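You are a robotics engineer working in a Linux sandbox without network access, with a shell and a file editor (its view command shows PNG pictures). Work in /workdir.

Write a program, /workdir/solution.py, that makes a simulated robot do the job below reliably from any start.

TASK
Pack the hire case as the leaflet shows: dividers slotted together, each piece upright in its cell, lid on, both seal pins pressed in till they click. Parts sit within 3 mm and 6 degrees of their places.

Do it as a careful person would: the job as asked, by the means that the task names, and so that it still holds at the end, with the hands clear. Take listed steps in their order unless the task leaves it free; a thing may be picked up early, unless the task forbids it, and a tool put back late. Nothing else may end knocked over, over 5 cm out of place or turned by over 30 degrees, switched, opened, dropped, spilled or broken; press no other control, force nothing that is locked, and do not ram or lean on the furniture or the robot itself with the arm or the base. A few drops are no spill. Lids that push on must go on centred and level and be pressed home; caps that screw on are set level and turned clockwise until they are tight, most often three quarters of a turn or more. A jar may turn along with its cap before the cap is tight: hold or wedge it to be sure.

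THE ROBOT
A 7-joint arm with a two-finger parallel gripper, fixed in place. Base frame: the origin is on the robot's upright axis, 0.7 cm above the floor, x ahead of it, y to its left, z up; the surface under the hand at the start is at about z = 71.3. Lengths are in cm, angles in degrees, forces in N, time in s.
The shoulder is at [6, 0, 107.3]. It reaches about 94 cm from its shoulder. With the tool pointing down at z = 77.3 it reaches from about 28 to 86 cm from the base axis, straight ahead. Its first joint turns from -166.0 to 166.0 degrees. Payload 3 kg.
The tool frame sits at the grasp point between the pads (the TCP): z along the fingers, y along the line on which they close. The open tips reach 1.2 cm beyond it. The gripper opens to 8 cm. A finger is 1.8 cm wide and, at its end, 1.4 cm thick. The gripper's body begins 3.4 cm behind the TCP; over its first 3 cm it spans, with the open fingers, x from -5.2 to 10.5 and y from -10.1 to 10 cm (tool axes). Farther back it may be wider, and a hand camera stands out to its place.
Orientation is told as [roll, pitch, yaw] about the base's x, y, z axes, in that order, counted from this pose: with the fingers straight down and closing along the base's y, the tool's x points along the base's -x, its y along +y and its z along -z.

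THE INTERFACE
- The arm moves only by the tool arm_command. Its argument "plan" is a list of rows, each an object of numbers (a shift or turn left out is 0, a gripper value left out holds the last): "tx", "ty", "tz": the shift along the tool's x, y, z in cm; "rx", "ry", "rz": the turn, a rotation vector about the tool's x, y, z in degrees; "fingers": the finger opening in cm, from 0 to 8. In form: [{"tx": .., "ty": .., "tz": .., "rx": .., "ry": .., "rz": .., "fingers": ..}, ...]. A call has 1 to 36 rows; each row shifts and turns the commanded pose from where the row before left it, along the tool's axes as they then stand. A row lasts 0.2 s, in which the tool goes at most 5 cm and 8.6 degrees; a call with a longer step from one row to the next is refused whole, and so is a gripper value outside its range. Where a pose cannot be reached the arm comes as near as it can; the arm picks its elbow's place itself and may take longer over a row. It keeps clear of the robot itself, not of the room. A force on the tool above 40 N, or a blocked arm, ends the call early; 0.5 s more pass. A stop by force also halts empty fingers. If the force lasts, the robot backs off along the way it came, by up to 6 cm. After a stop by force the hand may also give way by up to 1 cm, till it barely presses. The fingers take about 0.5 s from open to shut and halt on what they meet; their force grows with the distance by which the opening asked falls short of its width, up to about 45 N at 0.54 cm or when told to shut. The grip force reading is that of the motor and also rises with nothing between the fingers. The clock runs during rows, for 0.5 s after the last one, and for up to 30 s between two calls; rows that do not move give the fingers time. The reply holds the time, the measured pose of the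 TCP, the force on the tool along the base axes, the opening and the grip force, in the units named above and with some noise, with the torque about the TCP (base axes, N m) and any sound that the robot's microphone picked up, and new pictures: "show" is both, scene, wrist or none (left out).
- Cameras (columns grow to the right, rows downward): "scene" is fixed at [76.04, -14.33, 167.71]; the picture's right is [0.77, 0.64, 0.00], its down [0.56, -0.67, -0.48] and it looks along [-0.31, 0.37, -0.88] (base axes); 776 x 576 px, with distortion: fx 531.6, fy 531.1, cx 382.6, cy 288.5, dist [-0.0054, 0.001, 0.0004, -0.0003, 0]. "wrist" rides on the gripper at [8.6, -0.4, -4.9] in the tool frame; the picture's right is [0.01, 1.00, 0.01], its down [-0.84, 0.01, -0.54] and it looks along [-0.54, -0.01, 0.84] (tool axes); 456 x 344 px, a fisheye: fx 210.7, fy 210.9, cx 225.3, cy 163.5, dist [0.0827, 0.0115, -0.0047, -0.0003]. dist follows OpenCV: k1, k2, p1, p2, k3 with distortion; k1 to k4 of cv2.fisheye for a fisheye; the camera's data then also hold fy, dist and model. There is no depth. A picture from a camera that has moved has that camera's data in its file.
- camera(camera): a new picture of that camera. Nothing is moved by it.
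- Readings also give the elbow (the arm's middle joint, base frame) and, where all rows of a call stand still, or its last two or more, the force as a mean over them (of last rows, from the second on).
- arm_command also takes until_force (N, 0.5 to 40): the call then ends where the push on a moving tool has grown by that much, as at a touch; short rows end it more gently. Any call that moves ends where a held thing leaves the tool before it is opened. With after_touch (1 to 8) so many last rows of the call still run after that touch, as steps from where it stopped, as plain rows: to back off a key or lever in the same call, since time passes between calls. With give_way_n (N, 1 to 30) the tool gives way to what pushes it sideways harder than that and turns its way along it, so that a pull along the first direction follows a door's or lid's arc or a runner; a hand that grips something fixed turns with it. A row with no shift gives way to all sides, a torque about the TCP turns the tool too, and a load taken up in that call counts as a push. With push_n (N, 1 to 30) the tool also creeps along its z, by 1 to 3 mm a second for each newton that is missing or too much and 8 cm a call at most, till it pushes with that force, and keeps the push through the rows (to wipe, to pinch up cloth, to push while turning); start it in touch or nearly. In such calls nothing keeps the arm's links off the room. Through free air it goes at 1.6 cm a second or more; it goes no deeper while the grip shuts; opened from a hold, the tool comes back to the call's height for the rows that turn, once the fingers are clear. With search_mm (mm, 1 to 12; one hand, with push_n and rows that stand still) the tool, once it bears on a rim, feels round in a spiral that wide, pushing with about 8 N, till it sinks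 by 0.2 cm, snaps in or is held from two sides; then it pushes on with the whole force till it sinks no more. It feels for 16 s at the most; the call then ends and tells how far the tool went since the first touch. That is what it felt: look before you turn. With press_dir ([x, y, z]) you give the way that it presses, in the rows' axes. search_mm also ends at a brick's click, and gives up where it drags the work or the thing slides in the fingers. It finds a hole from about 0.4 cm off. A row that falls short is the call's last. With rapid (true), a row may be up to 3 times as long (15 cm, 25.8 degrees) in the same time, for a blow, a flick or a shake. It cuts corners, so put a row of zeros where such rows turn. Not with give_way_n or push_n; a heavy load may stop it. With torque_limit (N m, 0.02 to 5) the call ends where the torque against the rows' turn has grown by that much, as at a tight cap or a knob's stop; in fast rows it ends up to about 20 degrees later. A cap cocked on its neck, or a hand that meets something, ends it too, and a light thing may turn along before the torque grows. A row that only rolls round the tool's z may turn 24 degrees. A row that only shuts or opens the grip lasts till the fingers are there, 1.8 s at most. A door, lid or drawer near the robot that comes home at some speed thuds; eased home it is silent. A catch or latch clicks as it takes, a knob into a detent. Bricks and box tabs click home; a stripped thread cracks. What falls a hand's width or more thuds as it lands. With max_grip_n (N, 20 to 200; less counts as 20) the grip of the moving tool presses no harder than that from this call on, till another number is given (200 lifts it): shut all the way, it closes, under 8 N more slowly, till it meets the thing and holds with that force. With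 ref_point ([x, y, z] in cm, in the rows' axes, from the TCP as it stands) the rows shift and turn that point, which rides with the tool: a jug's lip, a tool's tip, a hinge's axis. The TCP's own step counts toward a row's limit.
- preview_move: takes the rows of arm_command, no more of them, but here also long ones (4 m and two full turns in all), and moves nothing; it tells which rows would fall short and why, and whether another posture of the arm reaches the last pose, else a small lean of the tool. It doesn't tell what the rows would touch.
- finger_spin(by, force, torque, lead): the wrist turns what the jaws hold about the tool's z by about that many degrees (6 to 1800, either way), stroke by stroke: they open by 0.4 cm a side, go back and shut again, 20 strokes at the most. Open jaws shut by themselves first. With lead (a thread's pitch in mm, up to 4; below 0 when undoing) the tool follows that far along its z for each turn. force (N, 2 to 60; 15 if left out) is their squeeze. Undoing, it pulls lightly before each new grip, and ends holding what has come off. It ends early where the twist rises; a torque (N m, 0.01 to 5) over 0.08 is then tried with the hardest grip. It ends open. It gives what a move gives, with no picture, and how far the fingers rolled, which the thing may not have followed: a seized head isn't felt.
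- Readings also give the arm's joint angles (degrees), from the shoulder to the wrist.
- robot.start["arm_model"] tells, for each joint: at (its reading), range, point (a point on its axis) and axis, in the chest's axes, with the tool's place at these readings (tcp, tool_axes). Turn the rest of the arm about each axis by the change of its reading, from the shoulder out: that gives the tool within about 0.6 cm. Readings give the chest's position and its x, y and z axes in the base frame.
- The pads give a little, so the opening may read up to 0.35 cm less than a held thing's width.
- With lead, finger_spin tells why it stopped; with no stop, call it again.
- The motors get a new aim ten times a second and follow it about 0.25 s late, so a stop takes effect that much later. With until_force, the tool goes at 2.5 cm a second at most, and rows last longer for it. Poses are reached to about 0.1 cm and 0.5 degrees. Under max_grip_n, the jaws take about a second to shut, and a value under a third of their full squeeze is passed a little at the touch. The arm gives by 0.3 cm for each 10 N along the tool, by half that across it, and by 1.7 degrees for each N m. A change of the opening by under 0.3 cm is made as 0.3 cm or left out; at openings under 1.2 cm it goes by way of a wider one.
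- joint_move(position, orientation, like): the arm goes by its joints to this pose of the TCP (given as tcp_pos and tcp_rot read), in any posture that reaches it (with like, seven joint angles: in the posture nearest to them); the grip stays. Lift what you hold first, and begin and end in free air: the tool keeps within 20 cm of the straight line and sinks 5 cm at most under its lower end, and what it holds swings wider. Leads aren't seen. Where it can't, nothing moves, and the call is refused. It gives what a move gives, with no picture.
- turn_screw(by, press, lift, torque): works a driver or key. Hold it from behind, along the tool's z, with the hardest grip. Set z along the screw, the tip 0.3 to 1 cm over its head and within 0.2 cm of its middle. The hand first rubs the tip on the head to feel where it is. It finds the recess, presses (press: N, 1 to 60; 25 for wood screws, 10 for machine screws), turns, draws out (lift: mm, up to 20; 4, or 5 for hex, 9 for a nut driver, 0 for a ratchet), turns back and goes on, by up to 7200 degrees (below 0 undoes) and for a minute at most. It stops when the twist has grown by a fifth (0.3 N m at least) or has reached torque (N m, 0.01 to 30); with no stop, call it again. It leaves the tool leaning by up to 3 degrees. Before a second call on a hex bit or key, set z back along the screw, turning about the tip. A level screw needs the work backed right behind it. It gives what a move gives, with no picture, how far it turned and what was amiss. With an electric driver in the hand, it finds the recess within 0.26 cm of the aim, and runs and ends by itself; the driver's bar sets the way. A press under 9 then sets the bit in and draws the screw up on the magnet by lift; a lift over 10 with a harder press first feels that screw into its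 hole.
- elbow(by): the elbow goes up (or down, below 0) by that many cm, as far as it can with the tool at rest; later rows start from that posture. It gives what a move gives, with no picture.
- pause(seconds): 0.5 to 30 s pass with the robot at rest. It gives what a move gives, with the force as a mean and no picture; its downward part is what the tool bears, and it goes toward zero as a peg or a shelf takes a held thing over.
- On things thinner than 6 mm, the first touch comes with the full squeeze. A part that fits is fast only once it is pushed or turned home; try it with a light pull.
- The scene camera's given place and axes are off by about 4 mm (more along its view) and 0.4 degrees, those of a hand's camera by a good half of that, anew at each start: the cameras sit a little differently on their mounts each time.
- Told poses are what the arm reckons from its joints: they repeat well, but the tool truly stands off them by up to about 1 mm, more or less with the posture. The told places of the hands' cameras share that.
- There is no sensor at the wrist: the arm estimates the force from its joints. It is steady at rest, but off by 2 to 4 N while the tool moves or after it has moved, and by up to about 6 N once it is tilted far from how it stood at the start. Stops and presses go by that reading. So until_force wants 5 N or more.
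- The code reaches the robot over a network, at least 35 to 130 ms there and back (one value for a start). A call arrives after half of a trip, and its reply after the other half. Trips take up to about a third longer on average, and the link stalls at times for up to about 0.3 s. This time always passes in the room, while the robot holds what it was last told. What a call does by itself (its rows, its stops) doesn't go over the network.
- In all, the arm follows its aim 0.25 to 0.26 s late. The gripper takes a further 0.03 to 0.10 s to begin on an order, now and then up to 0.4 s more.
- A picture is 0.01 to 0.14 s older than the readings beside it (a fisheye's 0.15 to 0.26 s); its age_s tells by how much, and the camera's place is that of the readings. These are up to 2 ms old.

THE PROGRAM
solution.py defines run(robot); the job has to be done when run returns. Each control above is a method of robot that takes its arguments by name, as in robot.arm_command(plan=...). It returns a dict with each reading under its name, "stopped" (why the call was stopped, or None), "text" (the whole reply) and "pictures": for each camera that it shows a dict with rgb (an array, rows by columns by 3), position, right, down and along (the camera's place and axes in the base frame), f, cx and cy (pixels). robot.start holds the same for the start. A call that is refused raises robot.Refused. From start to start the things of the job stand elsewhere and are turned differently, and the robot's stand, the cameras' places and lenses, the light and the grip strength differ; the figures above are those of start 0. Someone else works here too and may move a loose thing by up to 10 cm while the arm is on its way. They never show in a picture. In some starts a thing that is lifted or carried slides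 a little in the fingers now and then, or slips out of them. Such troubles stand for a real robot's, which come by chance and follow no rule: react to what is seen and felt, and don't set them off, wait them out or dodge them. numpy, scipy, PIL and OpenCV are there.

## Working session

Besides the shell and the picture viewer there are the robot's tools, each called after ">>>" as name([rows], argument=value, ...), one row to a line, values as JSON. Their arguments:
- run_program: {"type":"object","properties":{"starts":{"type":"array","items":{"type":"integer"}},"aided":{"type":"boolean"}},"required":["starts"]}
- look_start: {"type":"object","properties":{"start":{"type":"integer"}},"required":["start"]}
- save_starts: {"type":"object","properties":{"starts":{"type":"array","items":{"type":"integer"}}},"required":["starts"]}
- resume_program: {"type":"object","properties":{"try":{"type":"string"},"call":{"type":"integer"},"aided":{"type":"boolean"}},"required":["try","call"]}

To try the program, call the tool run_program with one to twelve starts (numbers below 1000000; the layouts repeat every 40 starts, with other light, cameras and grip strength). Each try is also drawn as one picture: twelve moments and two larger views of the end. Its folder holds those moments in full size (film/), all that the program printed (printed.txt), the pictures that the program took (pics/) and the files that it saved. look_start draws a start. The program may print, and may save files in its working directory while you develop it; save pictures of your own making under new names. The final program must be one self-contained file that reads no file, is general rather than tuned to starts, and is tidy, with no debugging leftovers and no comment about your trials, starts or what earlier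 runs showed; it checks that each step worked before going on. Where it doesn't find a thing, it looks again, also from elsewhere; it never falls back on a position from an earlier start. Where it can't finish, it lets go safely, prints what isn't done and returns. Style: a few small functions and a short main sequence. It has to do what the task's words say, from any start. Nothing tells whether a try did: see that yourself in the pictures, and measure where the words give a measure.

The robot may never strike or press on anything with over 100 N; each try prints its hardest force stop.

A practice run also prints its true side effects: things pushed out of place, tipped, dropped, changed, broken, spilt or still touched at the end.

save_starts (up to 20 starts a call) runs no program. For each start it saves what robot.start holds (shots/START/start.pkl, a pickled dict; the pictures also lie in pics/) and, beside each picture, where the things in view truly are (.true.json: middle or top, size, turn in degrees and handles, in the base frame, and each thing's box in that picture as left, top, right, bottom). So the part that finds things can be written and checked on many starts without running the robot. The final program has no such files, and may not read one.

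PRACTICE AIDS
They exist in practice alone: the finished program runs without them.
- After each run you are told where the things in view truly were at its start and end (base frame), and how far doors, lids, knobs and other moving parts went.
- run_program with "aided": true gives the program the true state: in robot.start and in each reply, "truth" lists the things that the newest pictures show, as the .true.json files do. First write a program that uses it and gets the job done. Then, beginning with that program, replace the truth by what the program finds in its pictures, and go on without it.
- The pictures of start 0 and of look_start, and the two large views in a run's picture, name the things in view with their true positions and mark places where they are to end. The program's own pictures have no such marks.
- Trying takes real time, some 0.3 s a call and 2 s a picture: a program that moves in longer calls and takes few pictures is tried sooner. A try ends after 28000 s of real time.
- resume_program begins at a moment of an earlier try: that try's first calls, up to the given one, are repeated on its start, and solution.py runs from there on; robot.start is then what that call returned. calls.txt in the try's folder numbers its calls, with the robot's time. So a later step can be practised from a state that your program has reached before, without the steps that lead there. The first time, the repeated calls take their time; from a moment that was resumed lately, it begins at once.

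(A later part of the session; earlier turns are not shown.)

```bash
cd /workdir && wc -l src/*.py && cat src/a_base.py src/a_fit.py src/b_case.py
```

```text
   383 src/a_base.py
   142 src/a_fit.py
   118 src/b_case.py
   191 src/c_cups.py
   214 src/d_parts.py
   314 src/e_bench.py
    75 src/f_case.py
   285 src/g_dividers.py
   176 src/h_cups.py
    57 src/i_lid.py
   134 src/j_pins.py
    45 src/z_main.py
  2134 total
"""Packs the hire case: dividers, twelve pieces, the lid and both seal pins.

Lengths are in cm and angles in degrees. The parts' sizes are nominal ones; they are
multiplied by a scale that is measured on the case.
"""
from contextlib import suppress
from dataclasses import dataclass, field, replace
from itertools import chain, islice, product

import cv2
import numpy as np
from scipy import ndimage
from scipy.optimize import least_squares
from scipy.spatial.transform import Rotation

X, Y, Z = np.eye(3)

# The robot.
DOWN = np.diag([-1.0, 1.0, -1.0])
SHOULDER = np.array([6.0, 0.0, 107.3])
WRIST_BEHIND, WRIST_ASIDE, WRIST_REACH = 20.7, 8.8, (21.5, 71.5)
YAW_RANGE = (-95.0, 185.0)      # in which the hand turns easily, against the arm's heading
TIP, FINGER_WIDTH, FINGER_THICKNESS = 1.2, 1.8, 1.4
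ROUGH_WORK_HEIGHT = 72.5        # only where the search begins

# The parts. The case's frame lies on the mat under its middle, with x along the case.
MAT_SIZE, MAT_THICKNESS = np.array([84.8, 33.6]), 0.6
CELL, WALL, FLOOR = 6.0, 0.3, 0.4
RIM = np.array([12.15, 9.15, 4.4])
LEDGE = np.array([12.75, 9.75, 3.2])
LUG = np.array([15.8, 1.5, 3.2])
HOLE_X, HOLE_RADIUS = 14.65, 0.4


class Trouble(Exception):
    """A step didn't work out."""


class NoRoom(Trouble):
    """The hand can't get to a thing as it is."""


# ---------------------------------------------------------------- geometry

def unit(v):
    return v / np.maximum(np.linalg.norm(v, axis=-1, keepdims=True), 1e-9)


def norm(v):
    return np.linalg.norm(v, axis=-1)


def flat(v):
    return v * [1.0, 1.0, 0.0]


def turn(vector):
    """The matrix of a rotation vector."""
    return cv2.Rodrigues(np.radians(np.asarray(vector, float)))[0]


def turn_vector(matrix):
    return Rotation.from_matrix(matrix).as_rotvec(degrees=True)


def swing(a, b):
    """The shortest rotation vector that takes direction a to direction b."""
    axis = np.cross(a, b)
    return unit(axis) * np.degrees(np.arctan2(norm(axis), a @ b))


def heading(v):
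    return np.degrees(np.arctan2(v[1], v[0]))


def towards(yaw):
    return turn(yaw * Z)[:, 0]


def wrap(angle, period=360.0):
    return (angle + period / 2) % period - period / 2


@dataclass
class Pose:
    """A place and axes; pose @ pose composes, pose(points) maps points out of the frame."""
    p: np.ndarray
    R: np.ndarray = field(default_factory=lambda: np.eye(3))

    def __call__(self, points):
        return self.p + np.asarray(points) @ self.R.T

    def __matmul__(self, other):
        return Pose(self(other.p), self.R @ other.R)

    def local(self, points):
        return (points - self.p) @ self.R

    def inverse(self):
        return Pose(-self.p @ self.R, self.R.T)

    def shifted(self, by):
        return Pose(self.p + by, self.R)

    def nudged(self, step):
        """Shifted by step[:3] and turned by step[3:6], in its own axes."""
        return self @ Pose(np.asarray(step[:3], float), turn(step[3:6]))

    def step_to(self, other):
        """The step by which this pose is nudged to the other."""
        return np.r_[self.local(other.p), turn_vector(self.R.T @ other.R)]

    @property
    def yaw(self):
        return heading(self.R[:, 0])


def grid(xs, ys, z=0.0):
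    """Points on a level plane, as rows (y) by columns (x) by 3."""
    x, y = np.meshgrid(xs, ys)
    return np.stack([x, y, np.full(x.shape, z)], -1)


# ---------------------------------------------------------------- pictures

def sample(image, pixels):
    """The image's values at pixels of any shape, interpolated."""
    spots = pixels.reshape(-1, 2).astype(np.float32)
    padded = np.pad(spots, ((0, -len(spots) % 512 or 512), (0, 0))).reshape(-1, 512, 2)
    values = cv2.remap(image, padded, None, cv2.INTER_LINEAR, borderMode=cv2.BORDER_REPLICATE)
    values = values.reshape((-1,) + image.shape[2:])[:len(spots)]
    return values.reshape(pixels.shape[:-1] + image.shape[2:])


class View:
    """A picture with its camera. Colours are logarithms, so that light only adds to them."""

    def __init__(self, picture, mount=None, tool=None, opening=None):
        self.data, self.tool = picture, tool
        self.mount = np.zeros(6) if mount is None else mount
        axes = np.array([picture["right"], picture["down"], picture["along"]]).T
        self.told = Pose(np.array(picture["position"]), Rotation.from_matrix(axes).as_matrix())
        self.colour = cv2.GaussianBlur(np.log(picture["rgb"].astype(np.float32) + 12), (0, 0), 0.6)
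        self.clear = self._clear_pixels(opening)
        self.usual = np.median(self.colour[self.clear > 0], 0)

    @property
    def camera(self):
        return self.told.nudged(self.mount)

    def project(self, points):
        x, y, z = np.moveaxis(self.camera.local(points), -1, 0)
        data, k = self.data, self.data["dist"]
        r = np.hypot(x, y) + 1e-9
        if data["model"] == "fisheye":
            t = np.minimum(np.arctan2(r, z), 1.5)
            gain = t * np.polyval([k[3], k[2], k[1], k[0], 1], t * t) / r
        else:
            t = np.minimum(r / np.maximum(z, 1e-3), 1.5)
            gain = t * np.polyval([k[4], k[1], k[0], 1], t * t) / r
        return np.stack([data["f"] * gain * x + data["cx"], data["fy"] * gain * y + data["cy"]], -1)

    def shows(self, pixels):
        return sample(self.clear, pixels) > 0.99

    def blot(self, mask, points):
        """Zeroes the mask where the convex hull of the points appears."""
        hull = cv2.convexHull(np.round(self.project(points)).astype(np.int32))
        cv2.fillConvexPoly(mask, hull, 0)

    def _clear_pixels(self, opening):
        """1 where the picture shows the room: not its border, its black corners or the hand."""
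        dark = cv2.blur(self.data["rgb"].max(2), (5, 5)) < 12
        patches = ndimage.label(dark)[0]
        corners = patches[[0, 0, -1, -1], [0, -1, 0, -1]]
        mask = np.float32(~(dark & np.isin(patches, corners)))
        if self.tool is not None:
            for solid in hand_solids(opening):
                self.blot(mask, self.tool(solid))
        return cv2.erode(mask, np.ones((9, 9)), borderValue=0)


def box_corners(xs, ys, zs):
    return np.array(list(product(xs, ys, zs)), float)


def hand_solids(opening):
    """Convex pieces of the fingers and of the palm, in the tool's frame."""
    solids = [box_corners((-2.4, 2.4), (y, y + 2), (-3.4, -7)) for y in range(-10, 10, 2)]
    for side in (-1, 1):
        inner = opening / 2 - 0.1
        tip = box_corners((-1, 1), side * (inner + np.array([0, 1.7])), (TIP, -0.9))
        root = box_corners((-1.2, 1.2), side * (inner + np.array([0, 2.9])), (-2.4, -3.8))
        solids += [tip, np.vstack([tip[1::2], root])]
    return solids


# ---------------------------------------------------------------- the arm

def hand(yaw, pitch=0.0):
    """The tool's axes with the camera facing yaw; pitch raises the camera's side."""
    return turn(yaw * Z) @ turn(pitch * Y) @ DOWN


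def outward(point):
    return heading(point - SHOULDER)


def polar(pose):
    """A tool pose as heading, radius, height, the hand's own yaw and its lean."""
    azimuth = outward(pose.p)
    axes = turn(-azimuth * Z) @ pose.R
    lean = swing(-Z, axes[:, 2])
    middle = np.mean(YAW_RANGE)
    yaw = wrap(heading(-(turn(-lean) @ axes)[:, 0]) - middle) + middle
    return np.array([azimuth, norm(flat(pose.p - SHOULDER)), pose.p[2], yaw, *lean[:2]])


def from_polar(values):
    azimuth, radius, height, yaw, *lean = values
    return Pose(flat(SHOULDER) + radius * towards(azimuth) + height * Z,
                turn(azimuth * Z) @ turn([*lean, 0]) @ hand(yaw))


def stretch(pose):
    """The distance from the shoulder to the wrist."""
    along = pose.R[:, 2]
    behind = pose.p - WRIST_BEHIND * along - SHOULDER
    return norm(behind - WRIST_ASIDE * unit(behind - (behind @ along) * along))


def strain(pose):
    """How awkward a pose is for the arm: 0 in the middle of its ranges, infinite beyond them."""
    yaw, length = polar(pose)[3], stretch(pose)
    if not WRIST_REACH[0] < length < WRIST_REACH[1]:
        return np.inf
    return max(YAW_RANGE[0] - yaw, yaw - YAW_RANGE[1], 0) / 10 + abs(yaw - np.mean(YAW_RANGE)) / 400


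def within_reach(pose):
    """The pose, moved towards or away from the robot as far as the arm's length asks."""
    out = towards(outward(pose.p))
    for _ in range(60):
        excess = stretch(pose) - np.clip(stretch(pose), *WRIST_REACH)
        if abs(excess) < 0.01:
            break
        pose = pose.shifted(-excess * out)
    return pose


def straight(start, end, step):
    """Poses along a straight line, one for each row."""
    spin = turn_vector(start.R.T @ end.R)
    count = int(max(norm(end.p - start.p) / step, norm(spin) / min(8.0, 8 * step))) + 1
    return [Pose(start.p + t * (end.p - start.p), start.R @ turn(t * spin))
            for t in np.arange(1, count + 1) / count]


def sweep(start, end):
    """Poses on an arc round the robot, on which the last joint stays in its range."""
    a, b = polar(start), polar(end)
    change = b - a
    way = norm([np.radians(change[0]) * max(a[1], b[1]), change[1], change[2]])
    spin = abs(change[0] + change[3]) + norm(change[4:])
    count = int(max(way / 4.4, spin / 7.8)) + 1
    knots = [within_reach(from_polar(a + change * i / count)) for i in range(1, count)]
    return [pose for p, q in zip([start] + knots, knots + [end]) for pose in straight(p, q, 4.9)]


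def rows_through(poses):
    names = ("tx", "ty", "tz", "rx", "ry", "rz")
    return [dict(zip(names, a.step_to(b).tolist())) for a, b in zip(poses, poses[1:])]


def squeeze(width):
    """The opening to ask for in order to hold a thing of this width."""
    return max(0.4 * width - 0.1, 0.03)


class Arm:
    """Moves the tool by absolute poses and keeps the latest readings."""

    def __init__(self, robot):
        self.robot = robot
        self.mount = np.zeros(6)        # correction of the hand camera's told pose
        self._read(robot.start)
        self.aim = self.pose
        self.eye = self.pose.local(np.array(robot.start["pictures"]["wrist"]["position"]))

    def _read(self, reply):
        self.reply, self.opening, self.force = reply, reply["width"], np.array(reply["ft_force"])
        turned = Rotation.from_euler("xyz", reply["tcp_rot"], degrees=True).as_matrix()
        self.pose = Pose(np.array(reply["tcp_pos"], float), turned @ DOWN)

    def _command(self, name, **arguments):
        try:
            self._read(getattr(self.robot, name)(**arguments))
        except self.robot.Refused as refusal:
            raise Trouble(str(refusal)) from refusal

    def view(self):
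        return View(self.reply["pictures"]["wrist"], self.mount, self.pose, self.opening)

    def follow(self, poses, fingers=None, show="none", until_force=None):
        """Runs through the poses. Returns False where a touch, as asked for, ended that early."""
        guard = {"until_force": until_force} if until_force else {}
        for first in range(0, len(poses), 36):
            start, part = self.aim, poses[first:first + 36]
            rows = rows_through([start] + part)
            if fingers is not None:
                rows[0]["fingers"] = float(np.clip(fingers, 0, 8))
            self._command("arm_command", plan=rows, show="none" if poses[first + 36:] else show, **guard)
            self.aim = part[-1]
            if "as much as was asked" in (self.reply["stopped"] or ""):
                way = unit(self.aim.p - start.p)
                nearest = min([start] + part, key=lambda pose: norm(pose.step_to(self.pose)))
                self.aim = nearest.shifted((self.pose.p - nearest.p) @ way * way)
                return False
            self._check_stop()
        return True

    def trim(self):
        """Draws the reckoned aim towards the measured pose; for an arm at rest in free air."""
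        error = self.aim.step_to(self.pose)
        self.aim = self.aim.nudged(error if norm(error[:3]) > 0.3 or norm(error[3:]) > 1 else 0.3 * error)

    def grip(self, *openings):
        """Moves the fingers through the openings, one for each row."""
        rows = [{"fingers": float(min(opening, 8))} for opening in openings + openings[-1:] * 2]
        self._command("arm_command", plan=rows)
        self._check_stop()

    def close_on(self, width):
        """Comes up to a thing of this width before squeezing it, so that the pads don't strike it."""
        near = width + 0.05
        squeezes = np.arange(near, max(squeeze(width) + 0.3, near - 1), -0.32)
        self.grip(*np.arange(near, self.opening - 0.3, 0.6)[::-1], near, *squeezes, squeeze(width))

    def _check_stop(self):
        if self.reply["stopped"] or "out of reach" in self.reply["text"]:
            self.aim = self.pose
            raise Trouble(self.reply["stopped"] or "a pose is out of reach")

    def feel(self, pose, force=7, step=0.5):
        """Goes slowly towards the pose. Returns whether it got there without meeting anything."""
        return self.follow(straight(self.aim, pose, step), until_force=force)

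    def shift(self, by, step=0.7):
        self.follow(straight(self.aim, self.aim.shifted(by), step))

    def sink(self, depth, force=6, step=0.2):
        """Goes down until it meets something, by the depth at most. Returns whether it did."""
        return not self.feel(self.aim.shifted(-depth * Z), force, step)

    def is_wound_up(self):
        return abs(self.reply["joint angles"][2]) > 80

    def unwind(self, pose):
        """Goes to the pose with the elbow over the arm's line again; the hand needs room for that."""
        angles = Rotation.from_matrix(pose.R @ DOWN).as_euler("xyz", degrees=True)
        self._command("joint_move", position=pose.p.tolist(), orientation=angles.tolist(),
                      like=[float(outward(pose.p)), 0, 0, 110, 0, 70, 0])
        self.aim = self.pose

    def route(self, pose, height):
        """Poses that lead up to the height, across and down to the pose."""
        if norm(flat(pose.p - self.aim.p)) < 1.5 and norm(turn_vector(self.aim.R.T @ pose.R)) < 5:
            return straight(self.aim, pose, 2.5)
        up = within_reach(self.aim.shifted(max(height - self.aim.p[2], 0) * Z))
        over = within_reach(pose.shifted(max(height - pose.p[2], 0) * Z))
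        return straight(self.aim, up, 2.5) + sweep(up, over) + straight(over, pose, 2.0)

    def can_follow(self, poses):
        knots = poses[::-(len(poses) // 36 + 1)][::-1]
        return "would fall short" not in self.robot.preview_move(plan=rows_through([self.aim] + knots))

    def vantages(self, target, distance, yaw, slant):
        """Poses whose camera looks down on the target, those nearest to the yaw and slant first."""
        for extra, aside, ahead in product((0, 8, -8, 16, -16, 24, 32, 40), (0, 30, -30), (28, 38, 18)):
            facing = outward(target) + yaw + aside
            ray = turn(facing * Z) @ turn(-(slant + extra) * Y) @ -Z
            axes = hand(facing, ahead - slant - extra)
            yield Pose(target - distance * ray - axes @ self.eye, axes)


# ---------------------------------------------------------------- fitting models to pictures
# An edge is a pair of close points, directed so that the thing lies to its left.

GREEN = np.array([-0.4, 1.0, -0.6], np.float32)
RED = np.array([1.0, -1.0, 0.0], np.float32)
BLUE = np.array([-0.5, -0.5, 1.0], np.float32)
ORANGE = np.array([1.0, -0.5, -0.5], np.float32)
LIGHT = np.full(3, 1 / 3, np.float32)
TAN = LIGHT / 2 + ORANGE


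def more(colour):
    """The contrast of a thing that has more of this colour than what is beside it."""
    return lambda steps, zoom: steps @ colour


def differs(steps, zoom):
    """The contrast of a thing of any colour."""
    return norm(steps) / np.sqrt(3)


def stripe(colour, width):
    """The contrast of a narrow face whose middle runs along the edge."""
    def contrast(steps, zoom):
        rise, half = steps @ colour, round(2 * np.clip(width * zoom, 2, 8))
        return np.sqrt(np.roll(rise, half, 1).clip(0) * np.roll(-rise, -half, 1).clip(0))
    return contrast


def edges_along(corners, spacing):
    """Edges at even distances along a chain of points."""
    corners = np.asarray(corners, float)
    way = np.r_[0, np.cumsum(norm(np.diff(corners, axis=0)))]
    count = max(round(way[-1] / spacing), 1)
    at = (np.arange(count)[:, None] + [0.5, 0.52]) * way[-1] / count
    return np.stack([np.interp(at, way, column) for column in corners.T], -1)


def ring(radius, z=0.0, count=36):
    angles = np.linspace(0, 2 * np.pi, count + 1)
    return np.c_[radius * np.cos(angles), radius * np.sin(angles), np.full(count + 1, z)]


def rectangle(x, y, z):
    return np.array([[x, -y, z], [x, y, z], [-x, y, z], [-x, -y, z], [x, -y, z]])


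def both_ends(edges):
    return np.vstack([edges, edges * [-1, -1, 1]])


def silhouette(view, pose, solids, spacing):
    """The edges round the picture of a thing that is made of convex solids."""
    hulls = [solid[cv2.convexHull(np.float32(view.project(pose(solid))), None, True, False)[:, 0]]
             for solid in solids]
    parts = [unhidden(view, pose, edges_along(np.vstack([hull, hull[:1]]), spacing),
                      [pose(other) for other in hulls if other is not hull]) for hull in hulls]
    return np.vstack(parts)


def unhidden(view, pose, edges, solids):
    """Those of a thing's edges that the solids don't cover."""
    mask = np.ones_like(view.clear)
    for solid in solids:
        view.blot(mask, solid)
    return edges[sample(mask, view.project(pose(edges[:, 0]))) > 0.99]


def edge_pixels(view, edges):
    """Where edges appear, and their normals towards the thing."""
    ends = view.project(edges)
    along = unit(ends[..., 1, :] - ends[..., 0, :])
    return ends[..., 0, :], along[..., ::-1] * [1, -1]


def find_edges(view, edges, contrast, span):
    """The best step in colour within span pixels of each edge: pixels, normals and strengths."""
    pixels, normals = edge_pixels(view, edges)
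    offsets = np.arange(-span - 5, span + 5.1, 0.25)
    line = pixels[:, None] + offsets[:, None] * normals[:, None]
    aside = normals[:, None, ::-1] * [1, -1]
    colours = np.mean([sample(view.colour, line + k * aside) for k in (-1, 0, 1)], 0)
    zoom = view.data["f"] * np.sum(1 / norm(edges[:, 0] - view.told.p)) / max(len(edges), 1)
    steps = contrast(ndimage.gaussian_filter1d(colours[:, 6:] - colours[:, :-6], 1.0, axis=1), zoom)
    before, here, after, offsets = steps[:, 16:-18], steps[:, 17:-17], steps[:, 18:-16], offsets[20:-20]
    peaks = np.where((here >= before) & (here > after), np.maximum(here, 0), 0)
    best = np.arange(len(edges)), np.argmax(np.sqrt(peaks) / (1 + (offsets / span) ** 2), 1)
    bend = np.minimum(before - 2 * here + after, -1e-9)
    found = offsets[best[1]] + np.clip((before - after) / bend, -1, 1)[best] / 8
    return pixels + found[:, None] * normals, normals, peaks[best]


@dataclass
class Fit:
    pose: Pose
    growth: float       # the thing's size against the model's
    support: float      # the share of the edges in view that are where the model has them


def refine(views, pose, model, doubt, spans=(5, 3, 2)):
    """Moves a model until its edges meet those in the pictures.

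    model(view, pose) lists (edges, contrast). doubt tells how unsure the start is: three shifts
    and three turns in the thing's axes, then, if wanted, its growth and the hand camera's mount.
    """
    doubt = np.pad(np.array(doubt, float), (0, 13 - len(doubt)))
    spread = np.diag(doubt)[:, doubt > 0]
    mount, first_mount = views[0].mount, views[0].mount.copy()

    def apply(free):
        values = spread @ free
        mount[:] = first_mount + values[7:]
        return pose.nudged(values), 1 + values[6]

    def misses(free):
        placed, growth = apply(free)
        return np.concatenate([np.sum((view.project(placed(points * growth)) - pixels) * normals, 1)
                               for view, points, pixels, normals in matches])

    def cost(free):
        miss = misses(free) / (0.25 * span)
        return np.r_[np.sign(miss) * np.sqrt(np.log1p(miss ** 2)), free]

    free = np.zeros(spread.shape[1])
    for span in spans:
        (placed, growth), matches, in_view = apply(free), [], 0
        for view in views:
            parts, slack = [], np.clip(20 / norm(view.camera.p - placed.p), 1, 2)
            for edges, contrast in model(view, placed):
                edges = edges[view.shows(view.project(placed(edges[:, 0] * growth)))]
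                pixels, normals, strength = find_edges(view, placed(edges * growth), contrast, slack * span)
                parts.append([values[strength > 0.03] for values in (edges[:, 0], pixels, normals / slack)])
                in_view += len(edges)
            matches.append((view, *map(np.vstack, zip(*parts))))
        free = least_squares(cost, free, method="lm", ftol=1e-3).x
    return Fit(*apply(free), np.sum(np.abs(misses(free)) < 0.9) / max(in_view, 12))


def best_fit(views, guesses, model, doubt, spans):
    return max((refine(views, guess, model, doubt, spans) for guess in guesses), key=lambda fit: fit.support)


# ---------------------------------------------------------------- finding the mat and the case


def plan_view(views, points, feature):
    """A feature of the colours at the points, averaged over the views that show them."""
    total, weight = 0.0, 0.0
    for view in views:
        pixels = view.project(points)
        shown = view.shows(pixels)
        if shown.any():
            values = feature(sample(cv2.blur(view.colour, (3, 3)), pixels), shown)
            total, weight = total + values * shown, weight + shown
    return np.float32(total / np.maximum(weight, 1) + np.zeros(points.shape[:-1]))


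def greenness(colours, shown):
    """1 on the mat and -1 on the grey things around it."""
    green = colours @ GREEN
    grey, full = np.percentile(green[shown], [40, 96])
    return np.clip(4 * (green - grey) / max(full - grey, 0.05) - 2, -1, 1)


def match_shape(image, points, shape, reach, yaws):
    """Slides and turns the weights shape(x, y) over a plan view: the best score and pose."""
    step = norm(points[0, 1] - points[0, 0])
    offsets = np.arange(-int(reach / step), int(reach / step) + 1) * step
    best = (-np.inf, None)
    for yaw in yaws:
        x, y, _ = np.moveaxis(grid(offsets, offsets) @ turn(yaw * Z), -1, 0)
        weights = np.float32(shape(x, y))
        scores = cv2.filter2D(image, -1, weights / np.abs(weights).sum(), borderType=cv2.BORDER_CONSTANT)
        at = np.unravel_index(scores.argmax(), scores.shape)
        if scores[at] > best[0]:
            best = (scores[at], Pose(points[at], turn(yaw * Z)))
    return best


def outside(x, y, half):
    """How far points lie outside a rectangle round the origin; below 0 within it."""
    dx, dy = np.abs(x) - half[0], np.abs(y) - half[1]
    return np.hypot(np.maximum(dx, 0), np.maximum(dy, 0)) + np.minimum(np.maximum(dx, dy), 0)


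def facing_away(pose):
    """The pose or its half turn, whichever has its y pointing away from the robot."""
    return pose if pose.R[:, 1] @ (pose.p - SHOULDER) > 0 else pose.nudged([0, 0, 0, 0, 0, 180])


def spot_mat(views, height):
    """The rough pose of the green mat, or None."""
    def shape(x, y):
        out = outside(x, y, MAT_SIZE / 2)
        return np.where(out < 0, 0.3 + 0.7 * (out > -5), -1.0 * (out < 6))

    points = grid(np.arange(-35, 115.0), np.arange(-85, 110.0), height)
    score, pose = match_shape(plan_view(views, points, greenness), points, shape, 54, range(0, 180, 3))
    return facing_away(pose) if score > 0.15 else None


def spot_case(views, near):
    """The rough pose of the case, which stands out from the mat, within 15 cm of a pose."""
    def shape(x, y):
        out = np.minimum(outside(x, y, LEDGE), outside(x, y, LUG))
        return np.where(out < 0, -0.4 - 0.6 * (out > -2.5), 1.0 * (out < 2.5))

    points = near.p + grid(*[np.arange(-30, 30, 0.4)] * 2, LEDGE[2])
    image = plan_view(views, points, greenness)
    pose = match_shape(image, points, shape, 20, near.yaw + np.arange(-40, 40, 1.5))[1]
    return pose.shifted(-LEDGE[2] * Z)


def lug_edges(height):
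    x, y, _ = LUG
    return both_ends(edges_along([[x - 2.4, -y, height], [x, -y, height], [x, y, height], [x - 2.4, y, height]], 0.4))


def hole_edges(radius, height):
    return both_ends(edges_along(ring(radius, height) + HOLE_X * X, 0.16))


def case_model(scale):
    rim = edges_along(rectangle(*RIM - [WALL / 2, WALL / 2, 0]), 0.7)
    lugs, holes = lug_edges(LUG[2]), hole_edges(HOLE_RADIUS, LUG[2])

    def model(view, pose):
        body = [pose(scale * rectangle(*RIM))]
        return [(scale * rim, stripe(LIGHT, WALL)),
                (unhidden(view, pose, scale * lugs, body), more(LIGHT + BLUE / 2)),
                (unhidden(view, pose, scale * holes, body), more(-LIGHT))]
    return model


def fit_mat(views, pose, scale):
    edges = edges_along(rectangle(*scale * MAT_SIZE / 2, 0), 1.5)
    return refine(views, pose, lambda *_: [(edges, more(GREEN))], (4, 2, 0, 0, 0, 3), (30, 15, 6, 3)).pose


LEAFLET_SIZE, LEAFLET_SLOPE = (42.0, 31.0), 58.0


def find_leaflet(views, mat):
    """The sloping plane behind the mat on which the print is the same in all pictures."""
    marks = [np.tanh(3 * cv2.morphologyEx(view.colour @ LIGHT, cv2.MORPH_BLACKHAT, np.ones((9, 9)))) for view in views]
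    prints = [cv2.GaussianBlur(mark, (0, 0), 2) - cv2.GaussianBlur(mark, (0, 0), 7) for mark in marks]
    xs = np.arange(-45, 45.0)

    def agreement(y, yaw):
        plane = mat.nudged([0, y, -MAT_THICKNESS, 0, 0, yaw]).nudged([0, 0, 0, LEAFLET_SLOPE, 0, 0])
        pixels = [view.project(plane(grid(xs, np.arange(5, 31.0)))) for view in views]
        values = np.array([sample(ink, at) * view.shows(at) for view, ink, at in zip(views, prints, pixels)])
        alike = np.mean(values.sum(0) ** 2 - np.sum(values ** 2, 0), 0)
        alike = ndimage.uniform_filter1d(alike, int(LEAFLET_SIZE[0]), mode="constant")
        return alike.max(), y, yaw, plane.nudged([xs[alike.argmax()], 0, 0, 0, 0, 0])

    _, y, yaw, _ = max(agreement(y, yaw) for y in np.arange(17, 42, 1.2) for yaw in range(-32, 33, 4))
    return max(agreement(y + dy, yaw + by) for dy in (-1, -0.5, 0, 0.5, 1) for by in (-3, -1.5, 0, 1.5, 3))[-1]
```

```bash
cd /workdir && cat src/c_cups.py src/d_parts.py
```

```text
# ---------------------------------------------------------------- finding the pieces

@dataclass(frozen=True, eq=False)
class Kind:
    name: str
    height: float
    base: float         # radius at the foot
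    belly: float        # radius over the foot's chamfer
    colour: np.ndarray
    contrast: float     # the step in that colour at its outline
    least: float        # the score at which it is worth fitting


VOTIVE = Kind("votive glass", 5.8, 2.1, 2.28, ORANGE, 0.3, 0.3)
SHOT = Kind("shot glass", 6.0, 2.0, 2.03, -LIGHT, 0.08, 0.14)
POT = Kind("sauce pot", 5.6, 1.95, 2.13, BLUE, 0.2, 0.3)
KINDS = (VOTIVE, POT, SHOT)
CUP_RADIUS = 2.32


@dataclass(eq=False)
class Cup:
    kind: Kind
    pose: Pose          # at the middle of its foot, with z towards its mouth
    support: float = 1.0


def cup_solid(kind, scale):
    return scale * np.vstack([ring(kind.base, 0.15), ring(CUP_RADIUS - 0.05, kind.height - 0.1)])


def wall_edges(eye, kind, scale, count):
    """The bounds of a cup's wall as seen from eyes in its frame, and which are on its outline."""
    low, high = cup_solid(kind, scale)[[0, -1]]
    slope = (high - low)[0] / (high - low)[2]
    facing = np.arctan2(eye[..., 1:2], eye[..., :1])
    grazing = np.arccos(np.clip((low[0] + slope * eye[..., 2:]) / (norm(eye[..., :2])[..., None] + 1e-6), 0, 1))
    around = np.linspace(-np.pi, np.pi, count, endpoint=False) + 0 * facing
    near = np.where(np.abs(around) < grazing, 1.0, -1.0)
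    up = np.linspace(0.1, 0.9, count // 3) + 0 * facing
    one = np.ones_like(up)
    angle = facing + np.concatenate([around, around, grazing * one, -grazing * one], -1)
    share = np.concatenate([0 * near, 1 + 0 * near, up, up], -1)
    by_angle = np.concatenate([near, -near, 0 * one, 0 * one], -1)
    by_share = np.concatenate([0 * near, 0 * near, one, -one], -1)
    angle, share = (np.stack([a, a + 0.01 * b], -1) for a, b in ((angle, by_angle), (share, by_share)))
    radius, _, z = np.moveaxis(low + share[..., None] * (high - low), -1, 0)
    outline = np.concatenate([near * (eye - low)[..., 2:], near * (high - eye)[..., 2:], grazing * one, grazing * one], -1) > 0
    return np.stack([radius * np.cos(angle), radius * np.sin(angle), z], -1), outline, by_share == 0


def cup_model(kind, scale):
    """A cup shows its outline and a dark mouth; clear glass only darkens what lies behind its wall."""
    solid = scale * np.vstack([ring(kind.base - 0.1), ring(kind.belly, 0.55), ring(CUP_RADIUS - 0.03, kind.height)])
    mouth = scale * edges_along(ring(2.0, kind.height), 0.25)

    def model(view, pose):
        eye = pose.local(view.camera.p)
        if kind is SHOT and not on_its_side(pose):
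            edges, outline, level = wall_edges(eye, kind, scale, 30)
            return [(edges[outline | level], more(kind.colour))]
        looks_in = kind is not SHOT and eye[2] > kind.height + 6
        return [(silhouette(view, pose, [solid], 0.4), more(kind.colour))] + [(mouth, more(-LIGHT))] * int(looks_in)
    return model


def mouth_model(kind, scale):
    """A packed cup as seen from straight above."""
    rings = [(2.32, LIGHT + BLUE)] if kind is SHOT else [(2.4, kind.colour + LIGHT / 2), (2.0, -LIGHT)]
    parts = [(scale * edges_along(ring(radius, kind.height - 0.06), 0.3), more(colour)) for radius, colour in rings]
    return lambda view, pose: parts


def lying(point, yaw):
    """The pose of a round thing on its side: z towards the yaw, x up."""
    return Pose(point, turn(yaw * Z) @ np.array([Z, -Y, X]).T)


STANDING = [Pose(0 * Z)]
LYING = [lying(2.2 * Z - 2.9 * towards(yaw), yaw) for yaw in range(0, 180, 15)]


def cup_scores(views, spots, kind, attitude, scale):
    """How well the pictures fit such a cup on each of the spots. Lying glass shows as two dark lines."""
    total, weight = np.zeros(spots.shape[:-1]), np.full(spots.shape[:-1], 0.3)
    for view in views:
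        eye = view.camera.p - spots
        near = (norm(flat(eye)) < np.minimum(1.1 * eye[..., 2], 27)) & view.shows(view.project(spots + 3 * Z))
        edges, outline, level = wall_edges(attitude.local(eye[near]), kind, scale, 12)
        pixels, normals = edge_pixels(view, attitude(edges) + spots[near][:, None, None])
        trust = 25 / norm(eye[near])[:, None]
        across, shown = 2.2 * trust[..., None] * normals, view.shows(pixels) * trust ** 2
        image = cv2.GaussianBlur(view.colour @ kind.colour, (0, 0), 0.9) / kind.contrast
        if kind is SHOT and on_its_side(attitude):
            lines = cv2.dilate(np.tanh(cv2.morphologyEx(image / 1.5, cv2.MORPH_TOPHAT, np.ones((9, 9)))), np.ones((3, 3)))
            steps = sample(lines, pixels + across / 2) - sample(lines, pixels - 2.5 * across)
            total[near] += (steps * shown)[~level].reshape(-1, 2, 4).mean(2).min(1)
        else:
            steps = np.tanh(sample(image, pixels + across) - sample(image, pixels - across))
            total[near] += np.average(steps * shown, 1, outline | level & (kind is SHOT))
        weight[near] += shown.mean(1)
    return total / weight


def lean(pose):
    return np.degrees(np.arccos(np.clip(pose.R[2, 2], -1, 1)))


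def on_its_side(pose):
    return 45 < lean(pose) < 135


def past_mat(point, mat, scale):
    return outside(*mat.local(point).T[:2], scale * MAT_SIZE / 2)


def on_ground(point, mat, scale, margin=0.0):
    """The point below this one on the mat, widened by the margin, or on the table."""
    return flat(point) + (mat.p[2] - MAT_THICKNESS * (past_mat(point, mat, scale) > margin)) * Z


def nearest_views(views, point, count):
    showing = [view for view in views if view.shows(view.project(point))] or views
    return sorted(showing, key=lambda view: norm(view.camera.p - point))[:count]


def reverse(pose, kind, scale):
    """The pose of a cup that takes up the same room the other way round."""
    return pose.nudged([0, 0, scale * kind.height, 180, 0, 0])


def looks_closed(views, kind, pose, scale):
    """Whether most views show an even disc where the cup's mouth should be."""
    disc = pose(scale * np.vstack([ring(radius, kind.height, int(12 * radius)) for radius in (0.5, 1.1, 1.7)]))
    shades = [np.percentile(sample(view.colour, view.project(disc)) @ LIGHT, [10, 90]) for view in views]
    return kind is not SHOT and np.median(np.ptp(shades, axis=1)) < 0.18


def fit_standing(views, kind, pose, mat, scale):
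    """A standing cup is on the mat or on the table, or it leans on the mat's edge."""
    views, model = nearest_views(views, pose([0, 0, 3]), 4), cup_model(kind, scale)
    fit = refine(views, pose, model, (0.6, 0.6, 0.3, 7, 7), (6, 4, 3, 2))
    if not 5 < lean(fit.pose) < 25 or not -0.8 < past_mat(fit.pose.p, mat, scale) < 2.6:
        fit = refine(views, Pose(on_ground(fit.pose([0, 0, 4]), mat, scale)), model, (0.3, 0.3), (3, 2))
    upside_down = looks_closed(views[:3], kind, fit.pose, scale)
    return Cup(kind, reverse(fit.pose, kind, scale) if upside_down else fit.pose, fit.support)


def fit_lying(views, kind, pose, scale):
    """The better fit of a lying cup, facing either way."""
    guesses = [way @ Pose(z * Z) for way in (pose, reverse(pose, kind, scale)) for z in (0, 1, -1)]
    fit = best_fit(views, guesses, cup_model(kind, scale), (0.2, 0.6, 0.6, 7, 2), (6, 4, 3, 2))
    return Cup(kind, fit.pose, fit.support)


def apart(pose, other):
    """The distance between the middles of two cups."""
    return norm(flat(pose([0, 0, 3]) - other([0, 0, 3])))


def kind_by_colour(view, pose):
    wall = pose(np.vstack([ring(1.8, z, 8) for z in (2.5, 3.7, 4.9)]))
    tint = np.median(sample(view.colour, view.project(wall)), 0) - view.usual
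    return VOTIVE if tint @ ORANGE > 0.22 else POT if tint @ BLUE > 0.23 else SHOT


def cup_hints(views, spots, kind, attitudes, scale):
    """The cups of a kind that the pictures may show on a grid of spots, the plainest first."""
    scores = np.array([cup_scores(views, spots, kind, attitude, scale) for attitude in attitudes])
    score, best = scores.max(0), scores.argmax(0)
    peaks = (score == ndimage.maximum_filter(score, 7)) & (score > kind.least)
    for index in np.argsort(-score[peaks])[:100]:
        pose = attitudes[best[peaks][index]].shifted(spots[peaks][index])
        if any(kind_by_colour(view, pose) is kind for view in nearest_views(views, pose.p, 2)):
            yield Cup(kind, pose, score[peaks][index])


def find_cups(views, spots, mat, scale):
    """The standing cups on a grid of spots, the plainest first."""
    found, cups = [], []
    for kind in KINDS:
        for hint in cup_hints(views, spots, kind, STANDING, scale):
            if all(apart(cup.pose, hint.pose) > 3.6 for cup in found if cup.support > 0.45):
                cup = fit_standing(views, kind, hint.pose, mat, scale)
                found.append(replace(cup, support=0.6 * cup.support + 0.4 * hint.support))
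    for cup in sorted(found, key=lambda cup: -cup.support):
        if cup.support > 0.28 and all(apart(other.pose, cup.pose) > 3.8 for other in cups):
            cups.append(cup)
    return cups


# ---------------------------------------------------------------- finding dividers, lid and pins

LONG, SHORT, DIVIDER_HEIGHT = 23.4, 17.4, 3.85
CLIP_X, CLIP_HEIGHT = 7.0, 1.3
LID = np.array([12.62, 9.6, 3.75])
HANDLE = np.array([2.55, 0.6, 5.95])
TAB_THICKNESS, TAB_HOLE_RADIUS = 0.6, 0.5
HEAD_RADIUS, HEAD_HEIGHT, SHANK_RADIUS, SHANK_LENGTH = 1.03, 1.55, 0.39, 2.3


@dataclass(eq=False)
class Divider:
    length: float
    pose: Pose          # at the middle of its lower edge, with x along it
    fallen: bool = False


def divider_model(length, scale):
    x, z = scale * length / 2, scale * DIVIDER_HEIGHT
    top = edges_along([[-x, 0, z], [x, 0, z]], 0.5)
    ends = both_ends(edges_along([[x, -0.06, z], [x, 0.06, z]], 0.04))
    return lambda view, pose: [(top, stripe(TAN, WALL)), (ends, more(TAN))]


def divider_solid(length, scale):
    return scale * box_corners((-length / 2, length / 2), (-WALL / 2, WALL / 2), (0, DIVIDER_HEIGHT))


def face_points(length, scale, count=89):
    """Points spread evenly over a divider's face."""
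    share = (np.arange(count) + 0.5) / count
    return scale * np.c_[length * (share - 0.5), 0 * share, DIVIDER_HEIGHT * (share * count * 0.618 % 1)]


def brownness(view):
    """1 where the picture shows the dividers' board, -1 where it shows something else, 0 where it can't tell."""
    warmth = np.log(np.exp(view.colour) - 6) @ np.float32([1, -0.8, -0.2])
    warmth -= np.percentile(warmth[view.clear > 0], 60)
    return np.clip((warmth - 0.18) / 0.08, -1, 1) * (warmth < 0.9) * view.clear


def shows_board(views, divider, scale):
    """Whether the views show board all along a divider's face."""
    quarters = divider.pose(face_points(divider.length, scale, 144)).reshape(4, -1, 3)
    seen = np.hstack([sample(brownness(view), view.project(quarters)) for view in views])
    return np.all(np.sum(seen > 0.3, 1) > 0.76 * np.maximum(np.sum(np.abs(seen) > 0.3, 1), 36))


def streaks(view, points):
    """A plan view of thin, bright, brown lines."""
    tan, pixels = view.colour @ TAN, view.project(points)
    dimmed = np.minimum(tan, np.percentile(tan[view.clear > 0], 30) + cv2.blur(brownness(view), (3, 3)) + 1)
    image = cv2.GaussianBlur(sample(cv2.blur(dimmed, (3, 3)), pixels), (0, 0), 0.6)
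    return np.ma.array(np.tanh(cv2.morphologyEx(image, cv2.MORPH_TOPHAT, np.ones((9, 9))) / 0.35), mask=~view.shows(pixels))


def best_line(points, area):
    """The level line with the most points on it, as a pose."""
    bins = np.arange(-30, 30, 0.1)
    frames = [area.nudged([0, 0, 0, 0, 0, yaw]) for yaw in np.arange(-90, 90, 0.5)]
    votes = np.array([np.histogram(frame.local(points)[:, 1], len(bins), (-30.05, 29.95))[0] for frame in frames])
    row, column = np.unravel_index(ndimage.gaussian_filter1d(votes * 1.0, 1).argmax(), votes.shape)
    return frames[row].nudged([0, bins[column], 0, 0, 0, 0])


def find_dividers(views, area, xs, ys, scale, rests):
    """The upright dividers in a range round a pose, by their top edges. Either end rests at one of the given heights."""
    points = area(grid(np.arange(*xs, 0.1), np.arange(*ys, 0.1), scale * DIVIDER_HEIGHT))
    image = np.ma.stack([streaks(view, points) for view in views]).mean(0).filled(0)
    bright = points[(image > 0.15) & (image > 1.2 * cv2.blur(image, (7, 7)))]
    seats = [((a + b) / 2, heading([2 * CLIP_X, a - b])) for a, b in product(rests, repeat=2)]
    for _ in range(8):
        line = best_line(bright, area)
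        x, y, _ = line.local(bright).T
        run = np.sort(x[np.abs(y) < 0.2])
        run = max(np.split(run, np.nonzero(np.diff(run) > 1.3)[0] + 1), key=len)
        bright = bright[np.abs(y) > 0.7]
        for length in (LONG, SHORT) * int(len(run) > 70 and np.ptp(run) > 0.7 * SHORT):
            middles = np.linspace(run[0] + scale * length / 2, run[-1] - scale * length / 2, 3)[[1, 0, 2]]
            guesses = [line.nudged([x, 0, z, 0, tilt, 0]) for z, tilt in seats for x in middles]
            fit = best_fit(views, guesses, divider_model(length, scale), (1, 0.3, 0, 0, 0, 1), (5, 3, 2))
            if fit.support > 0.48 and shows_board(views, Divider(length, fit.pose), scale):
                yield Divider(length, fit.pose)
                break


def unexplained(view, dividers, scale):
    """The brownness of a picture without the board that belongs to the known dividers."""
    brown, mask = brownness(view), np.ones_like(view.clear)
    for divider in dividers:
        for x in (np.arange(8) - 3.5) * divider.length / 8:
            view.blot(mask, divider.pose(divider_solid(divider.length / 8, scale) + scale * x * X))
    return np.minimum(brown, cv2.erode(mask, np.ones((7, 7))))


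def spot_fallen(views, area, known, scale):
    """Roughly where a divider lies that isn't one of the known ones, or None."""
    def shape(x, y):
        out = outside(x, y, (scale * SHORT / 2, 1.0))
        return np.where(out < 0, 1.0, -0.05 * (out < 2))

    points = grid(np.arange(-30, 15, 0.4), np.arange(-14, 36, 0.4), 3.0)
    images = [sample(unexplained(view, known, scale).clip(0), view.project(area(points))) for view in views]
    score, pose = match_shape(np.sort(images, 0)[-2], points, shape, 12, range(0, 180, 3))
    if score > 0.15: print("  stray score", round(float(score), 2))  #D
    return area @ pose if score > 0.25 else None


def slot_contrast(views, pose, length, scale):
    """How plainly the slots show: in a long divider's upper half, or in a short one's lower half."""
    xs, zs = ((-CELL, 0, CELL), np.arange(2.5, 3.6, 0.2)) if length == LONG else ((-3, 3), np.arange(0.3, 1.4, 0.2))
    points = pose(scale * grid(np.add.outer(xs, np.arange(-0.9, 1, 0.1)).ravel(), zs)[..., [0, 2, 1]])
    strips = [sample(view.colour, view.project(points)).reshape(len(zs), len(xs), -1, 3) for view in views]
    return np.sum(np.std(np.median(strips, 1), 2))


def fit_fallen(views, middle, known, scale):
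    """The divider, in any attitude, that covers the most unexplained board and the least else, and lies low."""
    browns = [cv2.blur(unexplained(view, known, scale), (3, 3)) for view in views]
    down = -scale * DIVIDER_HEIGHT / 2 * Z

    def attitudes(steps):
        return middle(steps[..., :3]), middle.R @ Rotation.from_euler("xyz", steps[..., 3:], degrees=True).as_matrix()

    def cover(steps, length):
        places, axes = attitudes(steps)
        points, total = places[:, None] + (face_points(length, scale) + down) @ axes.transpose(0, 2, 1), 0
        for view, brown in zip(views, browns):
            rays = (points - view.camera.p) @ axes
            areas = length * np.abs(rays) @ [0, DIVIDER_HEIGHT, WALL / 2] / norm(rays) ** 3
            total = total + np.sum(areas * sample(brown, view.project(points)), 1)
        return total * (1 - 0.03 * steps[:, 2])

    def search(length):
        random, spread = np.random.default_rng(0), np.array([2, 1.5, 1.5, 60, 2, 3])
        steps = spread * random.normal(size=(3000, 6))
        for share in np.geomspace(0.4, 0.02, 20):
            best = steps[np.argsort(-cover(steps, length))[:20]]
            steps = np.vstack([best, np.repeat(best, 12, 0) + share * spread * random.normal(size=(240, 6))])
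        return cover(best, length)[0], length, Pose(*attitudes(best[0]))

    _, length, pose = max(map(search, (LONG, SHORT)))
    ways = [pose.nudged([0, 0, 0, roll, 0, 0]) @ Pose(down) for roll in (0, 180)]
    return Divider(length, max(ways, key=lambda way: slot_contrast(views, way, length, scale)), fallen=True)


def handle_solid():
    return np.vstack([rectangle(*HANDLE), rectangle(*HANDLE[:2], LID[2] + 0.1)])


def lid_model(scale):
    top = scale * edges_along(rectangle(*LID), 1.0)
    tabs = scale * np.vstack([lug_edges(TAB_THICKNESS), hole_edges(TAB_HOLE_RADIUS, TAB_THICKNESS)[:, ::-1]])

    def model(view, pose):
        return [(top, differs), (silhouette(view, pose, [scale * handle_solid()], 0.35), differs),
                (unhidden(view, pose, tabs, [pose(scale * rectangle(*LID))]), more(LIGHT + BLUE))]
    return model


def edginess(views, points):
    """A plan view of the edges that the pictures agree on."""
    def feature(colours, shown):
        smooth = cv2.GaussianBlur(colours, (0, 0), 0.8)
        return np.tanh(norm(np.hypot(*np.gradient(smooth, axis=(0, 1)))) / 0.06)
    return plan_view(views, points, feature)


def find_lid(views, area, scale):
    """The lid within about 15 cm of a pose: a plain rectangle with the handle in its middle."""
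    def shape(x, y):
        out, handle = outside(x, y, scale * LID), outside(x, y, scale * HANDLE)
        return np.select([handle < 0.3, handle < 1, out < -0.6, out < 0.3], [3.0, 0.0, -0.25, 1.0])

    points = area.p + grid(*[np.arange(-26, 26, 0.25)] * 2, scale * LID[2])
    pose = match_shape(edginess(views, points), points, shape, 17, np.arange(0, 180, 2))[1]
    return refine(views, pose.shifted(-scale * LID[2] * Z), lid_model(scale), (0.5, 0.5, 0.2, 1, 1, 2), (6, 4, 2, 2))


def pin_solids(scale):
    """The pin's frame lies under its head, with z away from its tip."""
    head = [ring(HEAD_RADIUS), ring(HEAD_RADIUS, HEAD_HEIGHT - 0.24), ring(HEAD_RADIUS - 0.24, HEAD_HEIGHT)]
    shank = [ring(SHANK_RADIUS), ring(SHANK_RADIUS, 0.28 - SHANK_LENGTH), ring(0.2, -SHANK_LENGTH)]
    return [scale * np.vstack(head), scale * np.vstack(shank)]


def pin_model(scale):
    return lambda view, pose: [(silhouette(view, pose, pin_solids(scale), 0.2), more(RED))]


def head_model(scale):
    return lambda view, pose: [(silhouette(view, pose, pin_solids(scale)[:1], 0.2), more(RED))]


def red_spots(views, points):
    """The points of a level grid at which the pictures agree on something red, reddest first."""
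    def redness(colours, shown):
        return np.clip(colours @ RED - np.median(colours[shown] @ RED) - 0.15, 0, 0.6)

    image = cv2.GaussianBlur(plan_view(views, points, redness), (0, 0), 1.2)
    peaks = (image == ndimage.maximum_filter(image, 7)) & (image > 0.15)
    return points[peaks][np.argsort(-image[peaks])]


def fit_pin(views, head, mat, scale):
    """The best fit of a pin with its head near the point. It lies, sloping on the mat's edge, or stands on its head."""
    uneven = abs(past_mat(head, mat, scale)) < 3
    below, model = on_ground(head, mat, scale), pin_model(scale)
    guesses = [lying(below + scale * Z - 0.6 * towards(yaw), yaw) for yaw in range(0, 360, 30)]
    fits = [best_fit(views, guesses, model, (0.15 * uneven, 0.6, 0.6, 20, 10 * uneven), (6, 4, 2)),
            refine(views, Pose(below + scale * HEAD_HEIGHT * Z, turn(180 * X)), model, (0.6, 0.6), (6, 4, 2))]
    return max(fits, key=lambda fit: fit.support)
```

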